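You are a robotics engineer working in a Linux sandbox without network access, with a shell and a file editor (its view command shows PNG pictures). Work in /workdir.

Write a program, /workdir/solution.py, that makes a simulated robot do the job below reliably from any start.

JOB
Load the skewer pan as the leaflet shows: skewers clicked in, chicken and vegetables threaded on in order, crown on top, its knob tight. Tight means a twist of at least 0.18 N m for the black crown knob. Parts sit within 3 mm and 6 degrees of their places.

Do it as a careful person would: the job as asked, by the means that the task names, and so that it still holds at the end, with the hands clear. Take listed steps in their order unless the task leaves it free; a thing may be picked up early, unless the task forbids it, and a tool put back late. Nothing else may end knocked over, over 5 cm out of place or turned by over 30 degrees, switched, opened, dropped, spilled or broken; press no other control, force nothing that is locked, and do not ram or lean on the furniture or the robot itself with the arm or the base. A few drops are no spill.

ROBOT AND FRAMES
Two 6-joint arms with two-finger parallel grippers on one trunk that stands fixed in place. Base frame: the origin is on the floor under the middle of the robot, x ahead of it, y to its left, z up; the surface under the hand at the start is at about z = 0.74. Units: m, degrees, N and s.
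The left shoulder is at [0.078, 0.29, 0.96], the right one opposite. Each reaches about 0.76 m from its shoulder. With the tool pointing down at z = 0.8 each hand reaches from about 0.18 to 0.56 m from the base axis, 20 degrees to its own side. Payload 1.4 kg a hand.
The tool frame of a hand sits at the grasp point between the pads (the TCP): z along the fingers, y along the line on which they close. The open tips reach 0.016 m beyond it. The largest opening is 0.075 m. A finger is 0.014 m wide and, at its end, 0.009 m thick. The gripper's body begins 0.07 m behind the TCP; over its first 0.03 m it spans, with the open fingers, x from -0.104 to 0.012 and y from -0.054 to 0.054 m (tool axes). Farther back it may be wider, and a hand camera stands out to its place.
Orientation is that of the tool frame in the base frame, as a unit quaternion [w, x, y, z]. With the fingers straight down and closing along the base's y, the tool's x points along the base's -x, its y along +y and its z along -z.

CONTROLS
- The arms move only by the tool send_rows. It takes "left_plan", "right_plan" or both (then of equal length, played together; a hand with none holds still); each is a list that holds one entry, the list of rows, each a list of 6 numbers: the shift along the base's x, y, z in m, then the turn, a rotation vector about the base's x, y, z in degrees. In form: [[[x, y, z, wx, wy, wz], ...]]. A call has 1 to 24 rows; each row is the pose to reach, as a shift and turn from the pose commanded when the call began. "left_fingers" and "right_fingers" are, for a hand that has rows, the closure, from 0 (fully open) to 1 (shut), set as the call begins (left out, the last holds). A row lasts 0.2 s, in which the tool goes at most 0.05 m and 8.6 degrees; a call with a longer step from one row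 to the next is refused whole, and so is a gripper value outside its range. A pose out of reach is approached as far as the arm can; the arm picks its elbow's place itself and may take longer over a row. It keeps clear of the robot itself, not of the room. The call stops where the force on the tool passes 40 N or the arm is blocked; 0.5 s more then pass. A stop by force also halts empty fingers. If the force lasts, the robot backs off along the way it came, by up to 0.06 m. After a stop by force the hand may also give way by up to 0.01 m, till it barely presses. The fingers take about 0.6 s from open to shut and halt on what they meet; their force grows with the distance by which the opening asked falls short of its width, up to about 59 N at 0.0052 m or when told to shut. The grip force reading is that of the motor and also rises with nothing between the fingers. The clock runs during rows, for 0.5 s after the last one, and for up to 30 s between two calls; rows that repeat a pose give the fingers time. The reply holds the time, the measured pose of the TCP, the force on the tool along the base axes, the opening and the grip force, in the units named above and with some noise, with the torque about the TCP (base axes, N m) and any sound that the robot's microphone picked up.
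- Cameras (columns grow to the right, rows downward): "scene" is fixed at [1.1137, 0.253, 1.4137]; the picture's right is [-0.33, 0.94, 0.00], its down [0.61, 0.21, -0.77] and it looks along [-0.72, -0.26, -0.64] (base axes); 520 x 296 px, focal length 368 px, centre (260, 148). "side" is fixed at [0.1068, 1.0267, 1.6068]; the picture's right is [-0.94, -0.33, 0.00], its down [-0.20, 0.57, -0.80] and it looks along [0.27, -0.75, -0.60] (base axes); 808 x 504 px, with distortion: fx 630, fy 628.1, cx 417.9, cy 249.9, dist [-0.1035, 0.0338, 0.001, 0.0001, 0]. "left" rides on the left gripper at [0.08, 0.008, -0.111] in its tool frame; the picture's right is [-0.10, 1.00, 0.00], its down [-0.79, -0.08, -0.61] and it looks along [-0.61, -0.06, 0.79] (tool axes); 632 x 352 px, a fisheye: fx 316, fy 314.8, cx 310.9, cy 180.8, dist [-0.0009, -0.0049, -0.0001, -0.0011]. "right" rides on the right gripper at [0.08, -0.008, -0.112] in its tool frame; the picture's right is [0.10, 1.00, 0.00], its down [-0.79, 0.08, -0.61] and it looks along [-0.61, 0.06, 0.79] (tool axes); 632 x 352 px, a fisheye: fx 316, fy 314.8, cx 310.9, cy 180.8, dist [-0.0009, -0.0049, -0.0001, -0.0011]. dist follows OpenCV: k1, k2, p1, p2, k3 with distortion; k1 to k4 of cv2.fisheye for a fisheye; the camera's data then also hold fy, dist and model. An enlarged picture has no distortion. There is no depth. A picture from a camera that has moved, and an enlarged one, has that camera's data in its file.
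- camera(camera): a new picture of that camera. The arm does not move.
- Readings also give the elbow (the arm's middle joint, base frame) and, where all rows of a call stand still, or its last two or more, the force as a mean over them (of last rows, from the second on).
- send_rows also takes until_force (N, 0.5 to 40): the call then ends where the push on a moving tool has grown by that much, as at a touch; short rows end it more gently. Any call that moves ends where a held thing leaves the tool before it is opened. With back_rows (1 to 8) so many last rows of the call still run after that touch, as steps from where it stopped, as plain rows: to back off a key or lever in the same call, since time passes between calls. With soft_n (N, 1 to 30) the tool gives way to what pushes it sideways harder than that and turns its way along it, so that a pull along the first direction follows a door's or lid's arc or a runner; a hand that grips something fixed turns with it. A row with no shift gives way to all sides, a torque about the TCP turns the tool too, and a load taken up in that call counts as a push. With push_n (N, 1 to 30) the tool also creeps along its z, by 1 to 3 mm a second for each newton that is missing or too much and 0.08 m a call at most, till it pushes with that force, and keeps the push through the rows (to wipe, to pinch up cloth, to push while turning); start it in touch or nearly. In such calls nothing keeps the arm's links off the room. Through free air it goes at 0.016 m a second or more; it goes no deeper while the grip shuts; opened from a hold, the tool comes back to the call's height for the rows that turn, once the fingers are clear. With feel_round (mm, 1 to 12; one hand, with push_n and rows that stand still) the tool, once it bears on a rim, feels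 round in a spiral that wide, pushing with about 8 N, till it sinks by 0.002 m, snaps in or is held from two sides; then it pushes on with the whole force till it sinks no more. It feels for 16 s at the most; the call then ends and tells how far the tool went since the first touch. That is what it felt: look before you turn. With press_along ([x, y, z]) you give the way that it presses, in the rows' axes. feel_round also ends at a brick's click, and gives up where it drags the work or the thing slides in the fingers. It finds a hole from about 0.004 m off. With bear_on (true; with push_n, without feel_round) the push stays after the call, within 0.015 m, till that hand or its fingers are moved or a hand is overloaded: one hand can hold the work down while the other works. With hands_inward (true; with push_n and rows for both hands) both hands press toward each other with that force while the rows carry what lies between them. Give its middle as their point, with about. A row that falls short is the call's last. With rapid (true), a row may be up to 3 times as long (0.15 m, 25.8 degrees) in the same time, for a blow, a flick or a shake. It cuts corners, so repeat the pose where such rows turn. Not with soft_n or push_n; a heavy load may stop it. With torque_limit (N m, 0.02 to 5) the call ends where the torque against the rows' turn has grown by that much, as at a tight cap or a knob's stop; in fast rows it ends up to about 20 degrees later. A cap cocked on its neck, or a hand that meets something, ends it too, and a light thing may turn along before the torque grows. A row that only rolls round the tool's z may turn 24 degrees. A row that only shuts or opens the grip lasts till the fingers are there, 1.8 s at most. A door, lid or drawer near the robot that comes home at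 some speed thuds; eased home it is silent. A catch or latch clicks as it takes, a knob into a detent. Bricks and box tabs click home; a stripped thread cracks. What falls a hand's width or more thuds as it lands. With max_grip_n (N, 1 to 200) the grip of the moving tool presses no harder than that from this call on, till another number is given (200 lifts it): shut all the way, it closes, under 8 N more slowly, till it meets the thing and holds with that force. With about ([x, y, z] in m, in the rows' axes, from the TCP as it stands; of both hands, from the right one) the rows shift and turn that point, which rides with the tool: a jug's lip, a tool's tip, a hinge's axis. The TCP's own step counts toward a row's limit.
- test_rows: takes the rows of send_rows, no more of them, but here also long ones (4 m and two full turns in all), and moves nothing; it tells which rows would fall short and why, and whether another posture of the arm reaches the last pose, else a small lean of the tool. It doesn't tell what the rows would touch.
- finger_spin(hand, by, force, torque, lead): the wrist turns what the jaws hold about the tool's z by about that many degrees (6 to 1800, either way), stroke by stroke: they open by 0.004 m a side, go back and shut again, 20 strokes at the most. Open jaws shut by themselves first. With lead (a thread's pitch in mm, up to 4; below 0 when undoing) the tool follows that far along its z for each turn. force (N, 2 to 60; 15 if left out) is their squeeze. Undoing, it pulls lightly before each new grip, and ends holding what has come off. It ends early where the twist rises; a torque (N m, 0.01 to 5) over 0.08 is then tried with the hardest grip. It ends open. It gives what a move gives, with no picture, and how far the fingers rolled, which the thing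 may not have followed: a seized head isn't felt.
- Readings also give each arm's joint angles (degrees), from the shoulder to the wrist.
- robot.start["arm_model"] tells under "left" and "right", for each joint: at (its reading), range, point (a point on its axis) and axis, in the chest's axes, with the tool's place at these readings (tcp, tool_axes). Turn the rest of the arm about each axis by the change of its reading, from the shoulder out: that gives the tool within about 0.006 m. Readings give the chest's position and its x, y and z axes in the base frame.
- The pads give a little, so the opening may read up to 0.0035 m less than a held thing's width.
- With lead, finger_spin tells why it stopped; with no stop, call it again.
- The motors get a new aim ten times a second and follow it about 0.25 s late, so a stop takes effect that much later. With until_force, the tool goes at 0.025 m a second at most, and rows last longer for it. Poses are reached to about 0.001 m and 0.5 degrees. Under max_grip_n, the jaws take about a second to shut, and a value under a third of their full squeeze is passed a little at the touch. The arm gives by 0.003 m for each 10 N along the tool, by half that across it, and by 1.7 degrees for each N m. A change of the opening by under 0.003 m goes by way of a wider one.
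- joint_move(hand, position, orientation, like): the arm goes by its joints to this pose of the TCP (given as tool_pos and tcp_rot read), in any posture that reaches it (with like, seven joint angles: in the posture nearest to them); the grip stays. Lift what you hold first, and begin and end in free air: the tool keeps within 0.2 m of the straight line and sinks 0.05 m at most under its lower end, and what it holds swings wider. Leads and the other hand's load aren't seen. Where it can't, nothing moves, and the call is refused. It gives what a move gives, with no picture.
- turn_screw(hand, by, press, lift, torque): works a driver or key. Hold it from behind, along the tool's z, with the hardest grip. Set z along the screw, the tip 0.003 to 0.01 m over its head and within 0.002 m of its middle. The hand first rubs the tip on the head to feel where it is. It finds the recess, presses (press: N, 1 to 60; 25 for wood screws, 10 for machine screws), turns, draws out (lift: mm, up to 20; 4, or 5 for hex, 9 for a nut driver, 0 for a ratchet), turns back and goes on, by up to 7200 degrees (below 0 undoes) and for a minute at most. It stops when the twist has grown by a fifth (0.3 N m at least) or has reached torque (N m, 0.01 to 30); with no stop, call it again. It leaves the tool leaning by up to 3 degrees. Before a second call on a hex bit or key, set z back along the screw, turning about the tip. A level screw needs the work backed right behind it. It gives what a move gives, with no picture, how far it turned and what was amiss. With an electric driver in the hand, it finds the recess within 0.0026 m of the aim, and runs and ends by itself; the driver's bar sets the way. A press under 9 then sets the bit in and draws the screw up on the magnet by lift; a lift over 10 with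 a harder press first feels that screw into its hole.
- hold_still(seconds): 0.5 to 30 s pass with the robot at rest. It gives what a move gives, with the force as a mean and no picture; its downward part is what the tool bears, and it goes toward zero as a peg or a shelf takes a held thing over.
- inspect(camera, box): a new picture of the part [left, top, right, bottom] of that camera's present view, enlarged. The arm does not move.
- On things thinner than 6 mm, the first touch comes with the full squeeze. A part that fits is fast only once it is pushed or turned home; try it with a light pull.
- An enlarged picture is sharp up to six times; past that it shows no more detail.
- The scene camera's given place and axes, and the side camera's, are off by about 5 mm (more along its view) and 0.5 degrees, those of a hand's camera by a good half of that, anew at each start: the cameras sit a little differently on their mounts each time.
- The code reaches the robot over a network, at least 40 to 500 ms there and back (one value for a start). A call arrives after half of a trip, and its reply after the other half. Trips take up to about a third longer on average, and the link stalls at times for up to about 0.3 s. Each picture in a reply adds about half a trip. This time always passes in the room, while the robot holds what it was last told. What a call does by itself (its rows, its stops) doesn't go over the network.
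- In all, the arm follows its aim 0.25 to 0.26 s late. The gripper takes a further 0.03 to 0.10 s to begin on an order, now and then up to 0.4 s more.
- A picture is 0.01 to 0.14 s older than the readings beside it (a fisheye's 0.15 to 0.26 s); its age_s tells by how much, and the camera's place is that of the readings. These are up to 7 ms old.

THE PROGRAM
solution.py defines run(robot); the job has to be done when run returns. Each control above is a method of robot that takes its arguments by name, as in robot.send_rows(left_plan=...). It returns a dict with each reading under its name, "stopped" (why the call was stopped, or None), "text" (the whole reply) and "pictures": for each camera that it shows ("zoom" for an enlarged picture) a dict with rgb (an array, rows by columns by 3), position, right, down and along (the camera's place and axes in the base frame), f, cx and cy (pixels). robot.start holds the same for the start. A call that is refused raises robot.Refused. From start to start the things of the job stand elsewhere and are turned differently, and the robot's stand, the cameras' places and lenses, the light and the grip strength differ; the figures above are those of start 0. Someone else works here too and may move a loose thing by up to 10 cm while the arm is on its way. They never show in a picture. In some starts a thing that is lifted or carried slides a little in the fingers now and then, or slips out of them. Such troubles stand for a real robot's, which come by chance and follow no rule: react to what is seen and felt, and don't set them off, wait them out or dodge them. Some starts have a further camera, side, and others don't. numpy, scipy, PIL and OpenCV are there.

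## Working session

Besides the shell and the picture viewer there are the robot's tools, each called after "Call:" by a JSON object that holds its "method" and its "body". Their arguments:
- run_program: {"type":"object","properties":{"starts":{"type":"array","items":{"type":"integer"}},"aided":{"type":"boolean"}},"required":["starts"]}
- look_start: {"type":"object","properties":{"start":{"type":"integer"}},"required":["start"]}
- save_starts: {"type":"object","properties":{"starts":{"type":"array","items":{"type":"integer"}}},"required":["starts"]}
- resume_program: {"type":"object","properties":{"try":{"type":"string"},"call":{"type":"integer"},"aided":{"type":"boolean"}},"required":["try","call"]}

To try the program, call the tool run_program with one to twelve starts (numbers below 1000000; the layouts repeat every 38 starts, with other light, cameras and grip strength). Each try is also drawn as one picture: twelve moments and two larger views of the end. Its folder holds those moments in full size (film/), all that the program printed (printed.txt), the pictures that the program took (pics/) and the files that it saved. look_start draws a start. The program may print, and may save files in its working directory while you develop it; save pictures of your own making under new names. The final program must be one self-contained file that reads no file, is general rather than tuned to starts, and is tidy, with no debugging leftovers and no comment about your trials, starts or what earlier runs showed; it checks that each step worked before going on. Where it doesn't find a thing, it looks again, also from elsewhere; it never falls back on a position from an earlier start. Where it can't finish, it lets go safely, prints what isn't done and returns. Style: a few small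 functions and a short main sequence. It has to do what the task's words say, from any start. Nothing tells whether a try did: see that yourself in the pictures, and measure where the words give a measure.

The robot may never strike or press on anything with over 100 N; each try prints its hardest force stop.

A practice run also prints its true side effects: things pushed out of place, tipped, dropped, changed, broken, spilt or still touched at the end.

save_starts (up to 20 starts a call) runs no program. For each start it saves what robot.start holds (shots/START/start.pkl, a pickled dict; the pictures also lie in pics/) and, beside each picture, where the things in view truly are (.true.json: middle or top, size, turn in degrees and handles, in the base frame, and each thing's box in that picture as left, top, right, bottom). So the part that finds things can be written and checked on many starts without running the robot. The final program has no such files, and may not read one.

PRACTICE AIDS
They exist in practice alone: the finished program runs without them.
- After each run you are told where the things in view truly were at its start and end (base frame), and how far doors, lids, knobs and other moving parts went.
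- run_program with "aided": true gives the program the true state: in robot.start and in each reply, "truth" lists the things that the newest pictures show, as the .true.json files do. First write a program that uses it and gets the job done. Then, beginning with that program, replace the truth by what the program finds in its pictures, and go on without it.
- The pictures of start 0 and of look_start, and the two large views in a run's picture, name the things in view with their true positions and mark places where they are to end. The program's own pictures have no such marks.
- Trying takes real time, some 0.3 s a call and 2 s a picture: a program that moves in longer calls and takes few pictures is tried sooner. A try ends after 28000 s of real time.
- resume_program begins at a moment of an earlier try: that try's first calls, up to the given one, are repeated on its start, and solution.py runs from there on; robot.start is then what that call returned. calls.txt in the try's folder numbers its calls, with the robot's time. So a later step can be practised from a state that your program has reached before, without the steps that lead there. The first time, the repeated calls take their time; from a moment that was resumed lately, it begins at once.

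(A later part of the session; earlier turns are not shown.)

```bash
cd /workdir && wc -l src/*.py && cat mk.sh lg.sh sub.py && ls runs | tail -20
```

```text
   76 src/a_base.py
  130 src/b_view.py
  202 src/c_arm.py
  153 src/d_shapes.py
   80 src/dbg.py
   82 src/e_find.py
  134 src/f_search.py
  185 src/g_plan.py
  180 src/h_move.py
  106 src/i_survey.py
  278 src/j_steps.py
 1606 total
#!/bin/bash
cd /workdir; cat src/[a-z]_*.py src/dbg.py ${1:-exp.py} > solution.py; python -c "import ast;ast.parse(open('solution.py').read())"
#!/bin/bash
# lg.sh run pattern
for d in /workdir/runs/$1_start*; do echo "== $(basename $d)"; grep -E "${2:-TROUB|SOUND|Not done|loaded|While}" $d/log.txt | cut -c1-${3:-170}; done
def sub(f,a,b):
    f='/workdir/src/'+[g for g in __import__('os').listdir('/workdir/src') if g.startswith(f)][0];s=open(f).read();assert s.count(a)==1,(f,s.count(a),a);open(f,'w').write(s.replace(a,b))
def cut(f,a,b,new=''):
    """replace from marker a up to (not including) marker b"""
    f='/workdir/src/'+[g for g in __import__('os').listdir('/workdir/src') if g.startswith(f)][0];s=open(f).read();i=s.index(a);j=s.index(b,i) if b else len(s);open(f,'w').write(s[:i]+new+s[j:])
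026_start0
026_start24
027_start0
027_start2
028_start0
028_start15
028_start5
028_start9
029_start1
029_start10
029_start11
029_start12
029_start13
029_start3
029_start4
029_start5
029_start6
029_start7
029_start8
029_start9
```

```bash
cd /workdir && cat src/a_base.py src/b_view.py src/c_arm.py
```

```text
"""Loads the skewer pan: skewers, four layers of food, crown and knob."""
from copy import copy
from functools import lru_cache
from itertools import product, takewhile

import cv2
import numpy as np
from scipy.spatial import Delaunay
from scipy.spatial.transform import Rotation

UP = np.array([0.0, 0.0, 1.0])
FLAT = np.array([1.0, 1.0, 0.0])
TABLE = 0.74


class Trouble(Exception):
    """A step did not work."""


# ---------------------------------------------------------------- geometry

def turn(vector):
    """Rotation matrix of a rotation vector in radians."""
    return cv2.Rodrigues(np.asarray(vector, float))[0]


def turn_of(matrix):
    """Rotation vector in radians of a rotation matrix."""
    return Rotation.from_matrix(matrix).as_rotvec()


def spin(degrees):
    """Rotation about the vertical."""
    return turn(UP * np.radians(degrees))


def length(vector):
    return np.linalg.norm(vector, axis=-1)


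def unit(vector):
    return vector / (length(vector)[..., None] + 1e-12)


def bearing(vector):
    return np.degrees(np.arctan2(vector[1], vector[0]))


def towards(degrees):
    """Level unit vectors at these bearings."""
    angle = np.radians(degrees)
    return np.stack([np.cos(angle), np.sin(angle), 0 * angle], -1)


def at_height(point, height):
    return point * FLAT + height * UP


def attitude(heading, lean):
    """Tool axes with the fingers down, leaning towards the heading; the camera is behind them."""
    return spin(heading) @ turn([0, np.radians(180 - lean), 0])


def swung(axis, pos, rot, degrees):
    """A pose turned about the vertical through a point."""
    return axis + spin(degrees) @ (pos - axis), spin(degrees) @ rot


def lean_of(rot):
    return np.degrees(np.arcsin(-rot[2, 0]))


def slopes_of(function, x, step=1e-5):
    """A function's value and its numerical Jacobian, the parameters along the last axis."""
    value = function(x)
    return value, np.stack([(function(x + step * way) - value) / step for way in np.eye(len(x))], -1)


# ---------------------------------------------------------------- pictures

def sample(image, pixels):
    """Interpolated image values; zero outside."""
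    flat = pixels.reshape(-1, 2).astype(np.float32)
    padded = np.resize(flat, (-(-len(flat) // 1024), 1024, 2))
    values = cv2.remap(image, padded, None, cv2.INTER_LINEAR)
    return values.reshape(-1, *image.shape[2:])[:len(flat)].reshape(*pixels.shape[:-1], *image.shape[2:])


class View:
    """A hand camera's picture. Its axes are the columns right, down and along."""

    def __init__(self, picture, pos, axes):
        self.rgb, self.pos, self.axes = np.asarray(picture["rgb"]), pos, axes
        self.f = np.array([picture["f"], picture.get("fy", picture["f"])])
        self.centre = np.array([picture["cx"], picture["cy"]]) - 0.5
        self.fisheye = [*picture["dist"][::-1], 1] if picture.get("model") == "fisheye" else None
        self.clear = np.pad(np.ones(np.array(self.rgb.shape[:2]) - 6, np.float32), 3)
        self.gradients = {}

    def project(self, local):
        if self.fisheye is None:
            return local[..., :2] / np.maximum(local[..., 2:], 1e-3) * self.f + self.centre
        angle = np.arctan2(length(local[..., :2]), local[..., 2])[..., None]
        return unit(local[..., :2]) * angle * np.polyval(self.fisheye, angle ** 2) * self.f + self.centre

    def pixels(self, points):
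        return self.project((points - self.pos) @ self.axes)

    def point(self, pixels, height):
        """Where the pixels' rays meet a level plane."""
        flat = (np.asarray(pixels, float) - self.centre) / self.f
        off = length(flat)[..., None] + 1e-9
        depth = 1 + 0 * off if self.fisheye is None else off / np.tan(off / np.polyval(self.fisheye, off ** 2))
        rays = unit(np.concatenate([flat, depth], -1)) @ self.axes.T
        return self.pos + rays * (height - self.pos[2]) / np.minimum(rays[..., 2:], -1e-3)

    def hide(self, corners):
        """Leave out the part of the picture that a convex body covers."""
        share = np.linspace(0, 1, 6)[:, None, None, None]
        pixels = self.pixels(corners * share + corners[:, None] * (1 - share)).reshape(-1, 2)
        cv2.fillConvexPoly(self.clear, cv2.convexHull(np.clip(pixels, -9999, 9999).astype(np.int32)), 0)

    def outline(self, edges):
        """Pixels and normals of edge samples, each a point and a tangent."""
        pixels = self.pixels(edges[..., 0, :])
        way = self.pixels(edges[..., 0, :] + 1e-4 * edges[..., 1, :]) - pixels
        return pixels, unit(way[..., ::-1] * [1, -1])

    def contrast(self, pixels, normals, blur):
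        """Between 0 and 1: how clearly the colour changes across each normal and not along the edge."""
        if blur not in self.gradients:
            soft = cv2.GaussianBlur(np.sqrt(self.rgb.astype(np.float32) * 128), (0, 0), blur)
            self.gradients[blur] = [cv2.Sobel(soft, -1, dx, 1 - dx) * np.float32(0.2 * np.hypot(blur, 1))
                                    for dx in (1, 0)]
        gx, gy = (sample(image, pixels) for image in self.gradients[blur])
        nx, ny = normals[..., :1].astype(np.float32), normals[..., 1:].astype(np.float32)
        across = np.maximum(length(gx * nx + gy * ny) - length(gy * nx - gx * ny), 0)
        return across / (across + 10) * sample(self.clear, pixels)

    def nearest_edges(self, pixels, normals, reach):
        """For each sample the distance along its normal to the best edge within reach, and a weight."""
        offsets = np.linspace(-reach, reach, 25)
        found = self.contrast(pixels[:, None] + offsets[:, None] * normals[:, None], normals[:, None],
                              max(0.8, round(reach / 5)))
        middle = found[:, 1:-1]
        peaks = np.where((middle >= found[:, :-2]) & (middle > found[:, 2:]), middle, 0)
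        rows, best = np.arange(len(pixels)), np.argmax(peaks * np.exp(-(offsets[1:-1] / reach) ** 2), 1)
        a, b, c = (found[rows, best + k] for k in range(3))
        offset = offsets[best + 1] + reach / 24 * np.clip((a - c) / np.minimum(a - 2 * b + c, -1e-6), -1, 1)
        return offset, np.clip(peaks[rows, best] / 0.3 - 0.3, 0, 1) * (sample(self.clear, pixels) > 0.5)


def fit(view, shape, place, mean, cov, detail=0.00025):
    """Kalman update of parameters by the edges of a shape.

    place(x) gives the shape's position and axes in the view's frame, shape(eye) its edge samples as seen from
    there, which are good to about detail. Returns the parameters, their covariance and the share of the visible outline that lies on edges.
    """
    def outline(x):
        pos, rot = place(x)
        edges = shape((view.pos - pos) @ rot)
        pixels, normals = view.outline(edges @ rot.T + [pos, 0 * pos])
        return pixels, normals, slopes_of(lambda y: view.pixels(edges[:, 0] @ place(y)[1].T + place(y)[0]), x)[1]

    x, prior = mean, np.linalg.inv(cov)
    pixels, normals, slopes = outline(x)
    grain = max(0.6, detail * view.f[0] / length(place(x)[0] - view.pos))
    seen = sample(view.clear, pixels) > 0.5
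    if seen.sum() < 12:
        return mean, cov, 0.0
    shift = slopes[seen].mean(0)
    spread = shift @ cov @ shift.T + np.eye(2)
    far = min(3 * np.sqrt(spread.max()), 60 * grain)
    grid = np.mgrid[-far:far:2.5 * grain, -far:far:2.5 * grain].reshape(2, -1).T
    odds = np.sum(grid @ np.linalg.inv(spread) * grid, 1)
    score = view.contrast(pixels + grid[odds < 12, None], normals, round(2.5 * grain)).mean(1)
    x = x + cov @ shift.T @ np.linalg.solve(spread, grid[odds < 12][np.argmax(score * (1 - 0.015 * odds[odds < 12]))])
    for reach in np.array([12, 9, 6, 4, 3, 3]) * grain:
        pixels, normals, slopes = outline(x)
        offset, weight = view.nearest_edges(pixels, normals, reach)
        slopes, step = np.einsum("nk,nkp->np", normals, slopes), 0 * x
        for _ in range(5):
            trust = weight / (1 + (4 * (offset - slopes @ step) / reach) ** 2) / (2 * grain) ** 2
            known = prior + slopes.T * trust @ slopes
            step = np.linalg.solve(known, slopes.T @ (trust * offset) + prior @ (mean - x))
        x = x + step
    hits = np.sum(weight * (np.abs(offset - slopes @ step) < 1.3 * grain))
    return x, np.linalg.inv(known), hits / max(sample(view.clear, pixels).sum(), 25)


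def ring(centre, radius, count, first=0.0, last=360.0):
    """Edge samples of a level arc."""
    out = towards(first + (last - first) * (np.arange(count) + 0.5) / count)
    return np.stack([centre + radius * out, np.cross(UP, out)], 1)


def line(first, last, count):
    first, last = np.array(first, float), np.array(last, float)
    share = (np.arange(count)[:, None] + 0.5) / count
    return np.stack([first + share * (last - first), 0 * share + unit(last - first)], 1)


def flanks(eye, axis, profile, count):
    """Edge samples of both sides of an upright rod or cone; profile is two pairs of radius and height."""
    side = unit(np.cross(UP, axis - eye))
    return np.vstack([line(*[axis + way * r * side + z * UP for r, z in profile], count) for way in (-1, 1)])


# ---------------------------------------------------------------- arms

JOINTS = [0, 1, 3, 4, 5, 6]
FRICTION = np.array([0.38, 1.35, 1.05, 1.2, 1.0, 0.8])
BACKLASH = np.array([0.18, 0.08, 0.05, 0.12, 0.17, 0.2])
STIFFNESS = np.radians([80, 80, 80, 10, 10, 10])
OPENING = 0.075


def finger(side, gap):
    """Corners of a finger in the tool frame, with a small margin."""
    corners = np.array([[0.005, -0.001, 0.021], [-0.005, -0.001, 0.021], [0.005, 0.006, 0.021],
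                        [0.012, -0.001, -0.07], [0.012, 0.03, -0.055], [-0.06, -0.001, -0.06],
                        [-0.06, 0.02, -0.06], [0.012, 0.03, -0.07]])
    return (corners + [0, gap / 2, 0]) * [1, side, 1]


def eased(path):
    """The path without its first point, with a long last step drawn out."""
    shares = [0.6, 0.9] if np.abs(path[-1] - path[-2]).max() > 2.5 else []
    return path[1:-1] + [path[-2] + share * (path[-1] - path[-2]) for share in shares] + path[-1:]


class Arm:
    """One arm, with what has been learnt about how its true pose differs from its readings.

    state: joint offsets (6), shift of the base (3), shift and turn of the camera on its mount (6), and the
    pan's x, y and turn, which is the landmark for all of these.
    """

    def __init__(self, robot, side):
        self.robot, self.side, self.heard, self.origin = robot, side, "", None
        model, chest = robot.start["arm_model"][side], np.array(robot.start["chest position"])
        self.axes, self.points = unit(np.array(model["axis"])[JOINTS]), np.array(model["point"])[JOINTS] + chest
        self.zero, self.limits = np.array(model["at"])[JOINTS], np.array(model["range"])[JOINTS].T
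        self.zero_tool = np.array(model["tcp"]) + chest, Rotation.from_matrix(np.array(model["tool_axes"]).T).as_matrix()
        self.limits[0, 2] = 28
        self.base = self.points[0] * FLAT
        self.note(robot.start)
        self.aim, self.way, self.skew, self.opening = self.q.copy(), np.zeros(6), np.zeros(6), OPENING
        self.friction, self.doubt, self.held, self.grey = FRICTION.copy(), np.ones(6), None, np.ones(3)
        self.lens = picture = robot.start["pictures"][side]
        pos, rot, _ = self.forward(self.q)
        axes = Rotation.from_matrix(np.column_stack([picture[key] for key in ("right", "down", "along")]))
        self.mount = (np.array(picture["position"]) - pos) @ rot, rot.T @ axes.as_matrix()
        self.state = np.zeros(18)
        self.middle = self.solve(self.base * [1, 0.7, 0] + [0.32, 0, 0.92], attitude(0, 0))
        slopes = np.eye(18)
        slopes[6:9, :6] = -self.forward(self.middle)[2][:3] * np.pi / 180
        spread = [0.7, 1.2, 1.8, 2.5, 1.8, 2.5] + [0.004] * 3 + [0.002] * 3 + [0.006] * 3 + [0] * 3
        self.cov = slopes * np.square(spread) @ slopes.T
        self.first_cov = self.cov.copy()

    def note(self, reply):
        self.reply = reply
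        self.heard += " ".join(text for text in reply.get("text", "").split("\n") if text.startswith("heard"))
        self.q = np.array(reply[self.side + "_joint angles"])[JOINTS]
        self.gap = reply[self.side + "_finger_gap"]

    def expect_pan(self, pos, rot, doubt):
        self.state[15:], self.cov[15:], self.cov[:, 15:] = [*pos[:2], bearing(rot[:, 0])], 0, 0
        self.cov[15:, 15:] = np.diag([doubt, doubt, 1 + 100 * doubt]) ** 2

    def forward(self, q):
        """Tool position, tool axes and Jacobian at joint angles q, as the readings have them."""
        rot, shift, axes, points = np.eye(3), np.zeros(3), [], []
        for axis, point, angle in zip(self.axes, self.points, np.radians(q - self.zero)):
            axes.append(rot @ axis)
            points.append(rot @ point + shift)
            step = turn(axis * angle)
            shift, rot = shift + rot @ (point - step @ point), rot @ step
        pos = rot @ self.zero_tool[0] + shift
        return pos, rot @ self.zero_tool[1], np.hstack([np.cross(axes, pos - points), axes]).T

    def links(self):
        """Best guess of the true joint angles."""
        return self.q - BACKLASH * self.way + self.state[:6] + self.skew

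    def pose(self, q=None):
        pos, rot, _ = self.forward(self.links() if q is None else q)
        return pos + self.state[6:9], rot

    def camera(self, state, q):
        pos, rot, _ = self.forward(q + state[:6])
        return pos + state[6:9] + rot @ (self.mount[0] + state[9:12]), rot @ turn(state[12:15]) @ self.mount[1]

    def solve(self, pos, rot, q=None, margin=6.0):
        """True joint angles for a pose, or None if it is out of reach."""
        q, limits = self.links() if q is None else q, self.limits + self.state[:6] + [[margin], [-margin]]
        for _ in range(16):
            at, axes, jacobian = self.forward(q)
            error = np.r_[pos - self.state[6:9] - at, turn_of(rot @ axes.T)]
            if np.abs(error).max() < 5e-5:
                return q
            step = np.degrees(np.linalg.solve(jacobian.T @ jacobian + 1e-6 * np.eye(6), jacobian.T @ error))
            q, last = np.clip(q + step * min(1, 25 / np.abs(step).max()), *limits), q
            if np.abs(q - last).max() < 0.02 * min(25, np.abs(step).max()):
                break
        return None

    def send(self, aims, **options):
        """Play joint aims as rows, split up as the limits of a row and a call require."""
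        rows, aims = [self.aim], list(aims)
        while aims:
            (p0, r0, _), (p1, r1, _) = self.forward(rows[-1]), self.forward(aims[0])
            if length(p1 - p0) > 0.049 or np.degrees(length(turn_of(r1 @ r0.T))) > 8.4:
                aims.insert(0, (rows[-1] + aims[0]) / 2)
            else:
                rows.append(aims.pop(0))
        for first in range(1, len(rows), 24):
            pos, rot, _ = self.forward(self.aim)
            poses = [self.forward(q) for q in rows[first:first + 24]]
            options[self.side + "_plan"] = [[[*(p - pos), *np.degrees(turn_of(r @ rot.T))] for p, r, _ in poses]]
            options[self.side + "_fingers"] = float(np.clip(1 - self.opening / OPENING, 0, 1))
            self.note(self.robot.send_rows(**options))
            self.aim = rows[first:first + 24][-1]
            if self.reply["stopped"]:
                self.resume()
                raise Trouble("the %s arm was stopped: %s" % (self.side, self.reply["stopped"]))
            if "out of reach" in self.reply["text"]:
                trace_arm(self, "REACH %s" % np.array(rows[first:first + 24])[:, 2])
                self.doubt = np.full(6, 30.0)

    def resume(self):
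        """Take up control again after a move that the robot has steered or ended by itself."""
        self.aim, self.doubt = self.q.copy(), np.full(6, 30.0)

    def lead(self, q):
        """How far each motor's aim must be ahead of its reading to keep it moving; more under a load."""
        load = 1 + np.array([0, 2.2, 0, 0, 0, 0]) * (length((self.forward(q)[0] - self.base) * FLAT) - 0.45)
        return self.friction * load * self.way

    def follow(self, path, push=0.0, free=True, **options):
        """Pass through true joint angles, pushing down with a force; a free move teaches the friction."""
        aims, at, aim, run = [], self.links(), self.aim, np.zeros(6)
        for q in path:
            moves = ((q - at) * self.way > 0.02) | (np.abs(q - at) > 0.12)
            way = np.where(moves, np.sign(q - at), self.way)
            run = run * (way == self.way) + np.abs(q - at) * moves
            self.way, at = way, np.where(moves, q, at)
            wanted = at - self.state[:6] - self.skew + BACKLASH * way + self.lead(q)
            aim = np.where(moves | (not free), wanted, aim)
            aims.append(aim - push * self.forward(q)[2][2] / STIFFNESS)
        before = self.q
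        self.send(aims + aims[-1:], **options)
        if free:
            moved = (run > 0.5) & (np.abs(self.q - before) > 0.3) | (self.doubt > 5) & (run > 3)
            miss = (self.aim - self.q - self.lead(self.q)) * moved
            gain = self.doubt / (self.doubt + 2)
            self.aim = self.aim - gain * miss
            self.friction += 0.12 * np.clip(miss * (1 - gain), -0.4, 0.4) * self.way
            self.doubt = self.doubt * (1 - gain * moved) + 0.06

    def swing(self, *stations):
        """Go through joint angles by the joints, slowing down at the end."""
        path = [self.links()]
        for q in stations:
            count = int(np.abs(q - path[-1]).max() / 6.5) + 1
            path += list(np.linspace(path[-1], q, count + 1)[1:])
        self.skew = np.zeros(6)
        self.follow(eased(path))

    def straight(self, pos, rot, step=0.035, start=None):
        """Joint angles along a straight line."""
        q = self.links() if start is None else start
        p0, r0, _ = self.forward(q)
        p0, swing, path = p0 + self.state[6:9], turn_of(rot @ r0.T), []
        count = int(max(length(pos - p0) / step, np.degrees(length(swing)) / 6.5)) + 1
        for share in np.arange(1, count + 1) / count:
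            q = self.solve(p0 + (pos - p0) * share, turn(swing * share) @ r0, q, margin=0.0)
            if q is None:
                raise Trouble("the %s arm does not reach %s" % (self.side, np.round(pos, 2)))
            path.append(q)
        return path

    def go(self, pos, rot, step=0.035, **options):
        self.follow(eased([self.links()] + self.straight(pos, rot, step)), **options)

    def grip(self, opening, **options):
        self.opening = opening
        self.send([self.aim], **options)

    def view(self, picture):
        view = View(picture, *self.camera(self.state, self.links() - self.state[:6]))
        pos, rot = self.pose()
        body = np.array([[x, y, z] for x in (-0.06, 0.014) for y in (-0.055, 0.055) for z in (-0.064, -0.1)])
        for corners in finger(1, self.gap), finger(-1, self.gap), body:
            view.hide(corners @ rot.T + pos)
        return view

    def look(self, point=None, radius=0.03):
        """A new picture; given a point, an enlarged one of what lies within radius of it."""
        if point is None:
            return self.view(self.robot.camera(camera=self.side)["pictures"][self.side])
        whole = self.view(self.lens)
        size = np.array(whole.rgb.shape[1::-1])
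        half = np.clip(radius * whole.f[0] / length(point - whole.pos), 50, size[1] / 2)
        middle = np.clip(whole.pixels(point), half, size - half)
        box = [int(value) for value in (*(middle - half), *(middle + half))]
        return self.view(self.robot.inspect(camera=self.side, box=box)["pictures"]["zoom"])
```

```bash
cd /workdir && cat src/d_shapes.py src/e_find.py src/f_search.py
```

```text
# ---------------------------------------------------------------- shapes of the parts

ORIGIN = np.zeros(3)
RIM, SOCKET_TOP, SHOULDER, STUD_TOP = 0.020, 0.0295, 0.135, 0.163
SOCKETS = 0.062 * towards(np.array([-30.0, 90.0, 210.0]))
SPIGOT, COLLAR, SKEWER, CONE = 0.019, 0.003, 0.128, 0.012
BLOCK_TOP, PIECE, HUB, KNOB = 0.029, 0.022, 0.018, 0.024
THREAD = 0.006
BOARD = np.array([0.115, 0.15, 0.01])
BLOCK_HOLES = np.array([[0, -0.045, 0], [0, 0, 0], [0, 0.045, 0]])
# Radius of the cut face, largest radius, and height of the rounding between them.
FOOD = {"squash": (0.0181, 0.024, 0.007), "courgette": (0.0205, 0.022, 0.0013),
        "chicken": (0.0165, 0.019, 0.005), "carrot": (0.0155, 0.017, 0.0013)}


def shifted(edges, by):
    return edges + [by, ORIGIN]


def in_sight(edges, eye, columns):
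    """The edge samples that none of the upright cylinders (centre of the top, radius, height) covers."""
    for top, radius, height in columns:
        rays = eye - edges[:, 0]
        share = np.sum((top - edges[:, 0]) * rays * FLAT, 1) / length(rays * FLAT) ** 2
        low, high = ((top[2] - depth - edges[:, 0, 2]) / np.maximum(rays[:, 2], 1e-6) for depth in (height, 0))
        nearest = edges[:, 0] + np.clip(share, np.maximum(low, 0), high)[:, None] * rays
        edges = edges[(high < 1e-6) | (length((nearest - top) * FLAT) > radius)]
    return edges


def shaft_shape(eye, low=COLLAR):
    return np.vstack([flanks(eye, ORIGIN, [(0.003, low + 0.008), (0.003, SKEWER - CONE)], int((0.125 - low) / 0.007)),
                      flanks(eye, ORIGIN, [(0.003, SKEWER - CONE), (0.0005, SKEWER)], 4)])


def skewer_shape(eye):
    """A skewer, from the underside of its collar."""
    collar = in_sight(ring(UP * COLLAR, 0.011, 30), eye, [(UP * SKEWER, 0.0035, SKEWER)])
    return np.vstack([collar, shaft_shape(eye)])


def rim_shape(eye):
    return ring(UP * RIM, 0.1, 60)


def handle_shape(eye):
    """The pan's handle, which lies along x."""
    corners = np.array([[0.104, 0.013, 0.022], [0.164, 0.013, 0.022], [0.164, -0.013, 0.022], [0.104, -0.013, 0.022]])
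    return np.vstack([line(*corners[k:k + 2], 12 - 6 * (k % 2)) for k in range(3)])


def pan_shape(eye, stacks, crowned):
    """The pan with its handle along x; stacks tells for each socket how many pieces it holds, -1 if no skewer."""
    parts, columns = [rim_shape(eye), flanks(eye, ORIGIN, [(0.006, 0.03), (0.006, SHOULDER)], 12)], [(UP * SHOULDER, 0.005, SHOULDER)]
    if crowned:
        parts.append(shifted(crown_shape(eye - UP * SHOULDER), UP * SHOULDER))
        columns += [(UP * (SHOULDER + HUB), 0.012, HUB), (UP * (SHOULDER + HUB + KNOB), 0.008, KNOB)]
    else:
        parts += [ring(UP * SHOULDER, 0.006, 10), ring(UP * STUD_TOP, 0.002, 6),
                  flanks(eye, ORIGIN, [(0.003, SHOULDER + 0.005), (0.003, STUD_TOP - 0.003)], 5)]
    for socket, count in zip(SOCKETS + UP * SOCKET_TOP, stacks):
        if count < 0:
            parts += [ring(socket, 0.01, 24), ring(socket, 0.0045, 8)]
        elif count == 0:
            parts.append(shifted(skewer_shape(eye - socket), socket))
        else:
            parts.append(shifted(shaft_shape(eye - socket, COLLAR + PIECE * count), socket))
            columns.append((socket + UP * (COLLAR + PIECE * count), 0.025, PIECE * count))
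    return in_sight(np.vstack(parts), eye, columns)


def rectangle(corner, count):
    corners = np.array([[1, 1, 1], [-1, 1, 1], [-1, -1, 1], [1, -1, 1]]) * corner
    return np.vstack([line(corners[k - 1], corners[k], int(count * corner[1 - k % 2])) for k in range(4)])


def block_shape(eye):
    return rectangle([0.025, 0.065, BLOCK_TOP], 320)


def board_shape(eye):
    return rectangle(BOARD, 140)


def crown_shape(eye):
    """The crown with its eyelets where the pan has its sockets."""
    parts = [ring(UP * HUB, 0.0125, 24), ring(UP * HUB, 0.0036, 8)]
    for eyelet in SOCKETS:
        out, level = unit(eyelet), UP * 0.004
        parts += [ring(eyelet + level, 0.009, 12, bearing(out) - 130, bearing(out) + 130), ring(eyelet + level, 0.004, 8)]
        parts += [line(0.016 * out + side, 0.052 * out + side, 6) for side in level + [[1], [-1]] * np.cross(UP, out) * 0.006]
    return in_sight(np.vstack(parts), eye, [(UP * HUB, 0.0125, HUB)])


def knob_shape(eye):
    """The knob's silhouette, with one of its six lobes along x."""
    angles = np.arange(-3.0, 360, 6)
    outline = towards(angles) * (0.01595 + 0.00075 * np.cos(np.radians(6 * angles)))[:, None]
    edges = np.vstack([line(first, last, 1) for first, last in zip(outline, outline[1:])])
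    edges[:, 0, 2] = KNOB - 0.0106 * (edges[:, 0] @ (eye * FLAT) > 0.0003)
    neck = in_sight(ring(ORIGIN, 0.0082, 8, bearing(eye) - 60, bearing(eye) + 60), eye, [(UP * KNOB, 0.017, 0.0106)])
    return np.vstack([edges, neck])


def face_shape(eye, kind):
    """The exact edges of a piece of food: its hole, and its cut face if that is round."""
    bore = ring(UP * (PIECE - 0.0018), 0.0037, 12, bearing(eye) + 70, bearing(eye) + 290)
    return np.vstack([ring(UP * PIECE, 0.0055, 16), bore] + [ring(UP * PIECE, FOOD[kind][0], 30)] * (kind != "chicken"))


def food_shape(eye, kind):
    face, belly, rounding = FOOD[kind]
    profile = np.array([[face, PIECE], [belly, PIECE - rounding], [belly, rounding], [face, 0]])
    out, sight = towards(np.arange(0, 360, 12.0)), unit(eye - UP * PIECE / 2)
    normals = unit(out * sight[2] - np.outer(out @ sight, UP))
    radius, height = profile[np.argmax(np.c_[length(normals * FLAT), normals[:, 2]] @ profile.T, 1)].T
    outline = np.stack([out * radius[:, None] + np.outer(height, UP), unit(np.cross(normals, sight))], 1)
    return np.vstack([outline, flanks(eye, ORIGIN, profile[1:3], 3), ring(UP * PIECE, 0.0042, 8),
                      ring(UP * PIECE, face, 12, bearing(eye) - 90, bearing(eye) + 90)])


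class Part:
    """A loose part: its kind, the middle of its underside and its axes."""

    def __init__(self, kind, pos, rot=np.eye(3)):
        self.kind, self.pos, self.rot, self.support = kind, pos, rot, 0.0

    def shape(self, eye):
        if self.kind in FOOD:
            return food_shape(eye, self.kind)
        return {"skewer": skewer_shape, "block": block_shape, "board": board_shape, "crown": crown_shape,
                "knob": knob_shape}[self.kind](eye)

    def size(self):
        """Radius and height of what the fingers take hold of."""
        if self.kind in FOOD:
            return FOOD[self.kind][1], PIECE
        return {"skewer": (0.003, SKEWER), "crown": (0.0125, HUB), "knob": (0.016, KNOB)}[self.kind]

    def tilt(self):
        return np.degrees(np.arccos(min(self.rot[2, 2], 1)))

    def columns(self):
        """Upright cylinders (centre of the top, radius) that enclose it."""
        if self.kind == "board":
            return []
        if self.kind == "block":
            return [(self.pos + self.rot @ hole + UP * BLOCK_TOP, 0.033) for hole in BLOCK_HOLES]
        radius, height = self.size()
        columns = [(self.pos + self.rot[:, 2] * height, max(radius, 0.006))]
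        return columns + [(self.pos + UP * 0.004, 0.071)] * (self.kind == "crown")


# ---------------------------------------------------------------- measuring

def sight_pan(job, arm, view, doubt=0.0005):
    """Correct the arm's calibration and the pan's place by a view; tells whether the pan was seen where expected."""
    q = arm.links() - arm.state[:6] - arm.skew

    def place(x):
        pos, axes = arm.camera(x[:18], q + x[18:])
        rot = view.axes @ axes.T
        return view.pos + rot @ (np.r_[x[15:17], TABLE] - pos), rot @ spin(x[17])

    cov = np.diag(np.square([0] * 15 + [doubt, doubt, 400 * doubt] + [0.1] * 6))
    cov[:18, :18] += arm.cov
    x, cov, support = fit(view, job.pan_shape, place, np.r_[arm.state, np.zeros(6)], cov)
    trace("pan", view, job.pan_shape, *place(x), support)
    if support > 0.33:
        arm.state, arm.skew, arm.cov = x[:18], x[18:], cov[:18, :18]
        view.pos, view.axes = arm.camera(arm.state, q + x[18:])
    return support > 0.33


def locate(view, shape, pos, rot, spread, detail=0.00025):
    """Position, axes and support of a shape near a guess; spread gives the doubt in m and in degrees."""
    def place(x):
        return pos + x[:3], turn(np.radians(x[3:])) @ rot

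    x, _, support = fit(view, shape, place, np.zeros(6), np.diag(np.square(spread)), detail)
    return (*place(x), support)


def measure(view, part, shift, tilt):
    """Bring a part's pose up to date, given how far it may be off in m and in degrees; tells whether it was seen."""
    spread = [shift, shift, min(shift, 0.005), tilt, tilt, 0.01]
    if part.kind in FOOD:
        tilts = [np.eye(3)] + [turn(0.4 * towards(angle)) for angle in range(0, 360, 60) if tilt > 10]
        fits = [locate(view, part.shape, part.pos, rot @ part.rot, spread, 0.0008) for rot in tilts]
        pos, rot, support = max(fits, key=lambda found: found[2] - 0.05 * (found is not fits[0]))
        trace(part.kind, view, part.shape, pos, rot, support)
        close = locate(view, lambda eye: face_shape(eye, part.kind), pos, rot, [0.0012] * 3 + [3, 3, 0.01])
        trace("face", view, lambda eye: face_shape(eye, part.kind), *close)
        pos, rot, support = *(close[:2] if close[2] > 0.4 else (pos, rot)), (support + close[2]) / 2
    else:
        spread[5] = 0.01 if part.kind == "skewer" else 3 + tilt
        pos, rot, support = locate(view, part.shape, part.pos, part.rot, spread)
        trace(part.kind, view, part.shape, pos, rot, support)
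    if support > 0.35:
        part.pos, part.rot, part.support = pos, rot, support
    return support > 0.35


def measure_held(arm, view):
    """Measure how the part sits in the fingers, in which it may have slid or turned, and leave it out of the view."""
    (pos, rot), held = arm.pose(), arm.held
    part = Part(held.kind, pos + rot @ held.pos, rot @ held.rot)
    if not measure(view, part, 0.0015, 2) or part.support < 0.7 * held.support:
        axes = [rot[:, 1]] + [part.rot[:, 2]] * (held.kind in ("crown", "knob"))
        turns = [turn(axis * angle) for axis in axes for angle in np.radians([0, -8, 8, -16, 16, -25, 25])]
        guesses = [Part(held.kind, pos + change @ (part.pos - pos), change @ part.rot) for change in turns]
        part = max([part] + [guess for guess in guesses if measure(view, guess, 0.004, 4)], key=lambda guess: guess.support)
    if part.support == 0:
        raise Trouble("the %s is not seen in the fingers" % held.kind)
    held.pos, held.rot, held.support = (part.pos - pos) @ rot, rot.T @ part.rot, part.support
    hide_held(arm, view)


def hide_held(arm, view):
    (pos, rot), held = arm.pose(), arm.held
    radius, height = held.size()
    bodies = [(radius, [UP * -SPIGOT * (held.kind == "skewer"), UP * height])]
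    bodies += [(0.011, [ORIGIN, UP * COLLAR])] * (held.kind == "skewer")
    bodies += [(0.009, [ORIGIN, eyelet + UP * 0.004]) for eyelet in SOCKETS if held.kind == "crown"]
    for radius, ends in bodies:
        corners = np.vstack([ring(end, radius + 0.001, 12)[:, 0] for end in ends])
        view.hide((corners @ held.rot.T + held.pos) @ rot.T + pos)


def viewpoint(arm, point, rot, height, above=14):
    """The pose at that height from which the camera sees the point that many degrees above its picture's middle."""
    lens, sight = rot @ arm.mount[0], rot @ turn([0, np.radians(above - 37.6), 0]) @ UP
    return at_height(point - lens + sight * (height + lens[2] - point[2]) / min(sight[2], -0.3), height), rot


# ---------------------------------------------------------------- searching

CELL = 0.002
# Height of the outline to search for, the turn after which it repeats, and the radius of a close look.
HARDWARE = {"board": (BOARD[2], 180, None), "block": (BLOCK_TOP, 180, 0.08), "crown": (0.004, 120, 0.08),
            "knob": (KNOB, 60, 0.03)}
# Mean and spread of the log ratios red to green and green to blue, on the cut face and at the skin.
TINTS = {"courgette": ([0.03, 0.29, -0.04, 0.34], [0.04, 0.07, 0.05, 0.08]),
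         "squash": ([0.1, 0.5, 0.21, 1.0], [0.05, 0.08, 0.06, 0.25]),
         "chicken": ([0.3, 0.11, 0.22, 0.07], [0.08, 0.045, 0.1, 0.08]),
         "carrot": ([0.56, 0.55, 0.28, 0.15], [0.11, 0.16, 0.15, 0.15])}


def blurred(image, width):
    return cv2.blur(image.astype(np.float32), (int(width / CELL) | 1,) * 2)


class Chart:
    """A view redrawn as a map of a level plane, as far as the camera looks down steeply on it."""

    def __init__(self, view, height, reach=0.36):
        steps = np.arange(-reach, reach, CELL)
        self.points = at_height(view.pos, TABLE + height) + np.stack(np.meshgrid(steps, steps, 0), -1)[:, :, 0]
        pixels = view.pixels(self.points)
        self.clear = sample(view.clear, pixels) * (length((self.points - view.pos) * FLAT) < reach)
        self.rgb, self.height = sample(view.rgb, pixels).astype(np.float32), height
        self.grey = np.median(self.rgb[self.clear > 0.5], 0) + 1
        even = (self.rgb / self.grey).astype(np.float32)
        self.light = even.max(-1)
        self.colour = np.ptp(even, axis=-1) / (self.light + 0.3) * self.clear
        soft = cv2.GaussianBlur(np.sqrt(self.rgb * 128), (0, 0), 0.8)
        self.slopes = [cv2.Sobel(soft, -1, dx, 1 - dx) * 0.25 for dx in (1, 0)]
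        self.rough = length(np.dstack(self.slopes))

    def peaks(self, score, least, count):
        """The cells of the highest local maxima."""
        rows, columns = np.nonzero((score >= cv2.dilate(score, np.ones((15, 15)))) & (score > least))
        return sorted(zip(rows, columns), key=lambda cell: -score[cell])[:count]

    def matches(self, shape, period, weight, least):
        """The likeliest poses of a shape that repeats after period degrees, where the weight allows it."""
        edges, (gx, gy), size, maps = shape(UP + 0.001), self.slopes, len(self.clear), []
        edges = edges[np.abs(edges[:, 0, 2] - self.height) < 0.005]
        for nx, ny, _ in towards(np.arange(90.0, 270, 15)).astype(np.float32):
            across = np.maximum(length(gx * nx + gy * ny) - 1.5 * length(gy * nx - gx * ny), 0)
            maps.append(np.pad(cv2.dilate(across / (across + 8) * self.clear, np.ones((2, 2))), 100))
        best, angles = 0 * self.clear, 0 * self.clear
        for angle in np.arange(0, period, 0.25 / length(edges[:, 0] * FLAT).max()):
            spots, ways = (edges @ spin(angle).T).transpose(1, 2, 0)
            cells = zip(np.rint(bearing(ways) / 15).astype(int) % 12, *np.rint(spots[:2] / CELL).astype(int) + 100)
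            score = sum(maps[way][y:y + size, x:x + size] for way, x, y in cells) / len(edges) * np.clip(weight, 0, 1)
            best, angles = np.maximum(best, score), np.where(score > best, angle, angles)
        trace_peaks(self, shape, best)
        return [(at_height(self.points[cell], TABLE), spin(angles[cell])) for cell in self.peaks(best, least, 2)]

    def holes(self):
        """Where there are even, coloured discs with a dark middle."""
        def around(image, radius):
            return [np.roll(image, tuple(shift), (0, 1))
                    for shift in np.rint(towards(np.arange(0, 360, 30.0))[:, :2] * radius / CELL).astype(int)]

        rim = np.sort(around(cv2.blur(self.light * self.clear, (2, 2)), 0.01), 0)[1]
        depth = (rim - cv2.GaussianBlur(self.light, (0, 0), 0.7)) / (rim + 0.3) * self.clear
        colour = np.mean(around(self.colour, 0.01) + around(self.colour, 0.016), 0)
        return [self.points[cell] for cell in self.peaks(depth * np.minimum(colour / 0.07, 1), 0.24, 14)]


def kind_of(view, top, grey):
    """Which food has its hole at this point, by its colours; None if it is like none."""
    colours = [sample(view.rgb, view.pixels(ring(top - UP * depth, radius, 24)[:, 0]))
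               for radius, depth in ((0.0105, 0), (0.02, 0.004))]
    tint = np.median(-np.diff(np.log((np.array(colours) + 1.0) / grey ** 0.8)), 1).ravel()
    odds = {kind: length((tint - mean) / spread) for kind, (mean, spread) in TINTS.items()}
    trace_tint(tint, odds)
    return min(odds, key=odds.get) if min(odds.values()) < 4.5 else None


def spot_pan(job, view, *guesses):
    """The pan's position and, but for a third of a turn, its axes, if it is anywhere in the view."""
    chart, fits = Chart(view, RIM), [(None, None, 0.4)]
    matches = chart.matches(rim_shape, 1, 1.5 * blurred((chart.light < 0.8) * chart.clear, 0.12), 0.22)
    for guess in [pos for pos, _ in matches] + list(guesses):
        pos, rot, support = locate(view, rim_shape, guess, np.eye(3), [0.012, 0.012, 0.008, 2, 2, 0.01])
        if support > 0.3:
            fits += [locate(view, job.pan_shape, pos, rot @ spin(angle), [0.003] * 3 + [1.5, 1.5, 4])
                     for angle in job.right.state[17] + np.arange(-60, 60, 10)]
    pos, rot, support = max(fits, key=lambda found: found[2])
    if pos is not None: trace("spot", view, job.pan_shape, pos, rot, support)
    return None if pos is None else (pos, rot)


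def spot_food(job, arm, view):
    chart = Chart(view, PIECE + 0.005)
    arm.grey = chart.grey
    for top in chart.holes():
        if all(length((part.pos - top) * FLAT) > 0.03 for part in job.loose(*FOOD)):
            close = arm.look(top, 0.04)
            part = Part(kind_of(close, top, arm.grey), top - UP * PIECE)
            if part.kind and measure(close, part, 0.003, 15) and part.support > 0.55 and part.tilt() < 40:
                job.parts.append(part)


def likeness(job, chart, kind):
    """For each cell, whether the colours and the things already known allow it to be the middle of such a part."""
    if kind == "board":
        return 1.5 * blurred((chart.light > 1.15) * chart.clear, 0.1)
    weight = 8 * blurred(chart.colour, 0.04) - 0.4 if kind == "block" else 1.6 - 10 * blurred(chart.colour, 0.03)
    if kind == "knob":
        weight = np.min([weight, 2.2 - 1.5 * blurred(chart.light, 0.02), 1.8 - blurred(chart.rough, 0.014) / 6], 0)
    return weight * (room_at(chart.points, job.columns(*job.loose(kind))) > 0.008)


def spot_hardware(job, arm, view, kind):
    """Look for a part of which there is one, and keep the most convincing sighting."""
    (height, period, radius), best = HARDWARE[kind], max([0.42] + [part.support for part in job.loose(kind)])
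    chart = Chart(view, height)
    for pos, rot in chart.matches(Part(kind, ORIGIN).shape, period, likeness(job, chart, kind), 0.35) if best < 0.6 else []:
        part, close = Part(kind, pos, rot), arm.look(pos + UP * height, radius) if radius else view
        measure(close, part, 0.003, 1)
        part.support *= sample(close.clear, close.pixels(part.shape(UP + 0.001)[:, 0] @ part.rot.T + part.pos)).mean()
        if part.support > best:
            job.parts, best = [other for other in job.parts if other.kind != kind] + [part], part.support


def spot_skewers(job, arm, view):
    for block in job.loose("block"):
        for hole in block.pos + BLOCK_HOLES @ block.rot.T + UP * BLOCK_TOP:
            part = Part("skewer", hole)
            unknown = all(length((other.pos - hole) * FLAT) > 0.025 for other in job.loose("skewer"))
            if unknown and sample(view.clear, view.pixels(hole[None])) > 0.5 and measure(
                    arm.look(hole + UP * 0.05, 0.08), part, 0.002, 1) and part.support > 0.5:
                job.parts.append(part)
```

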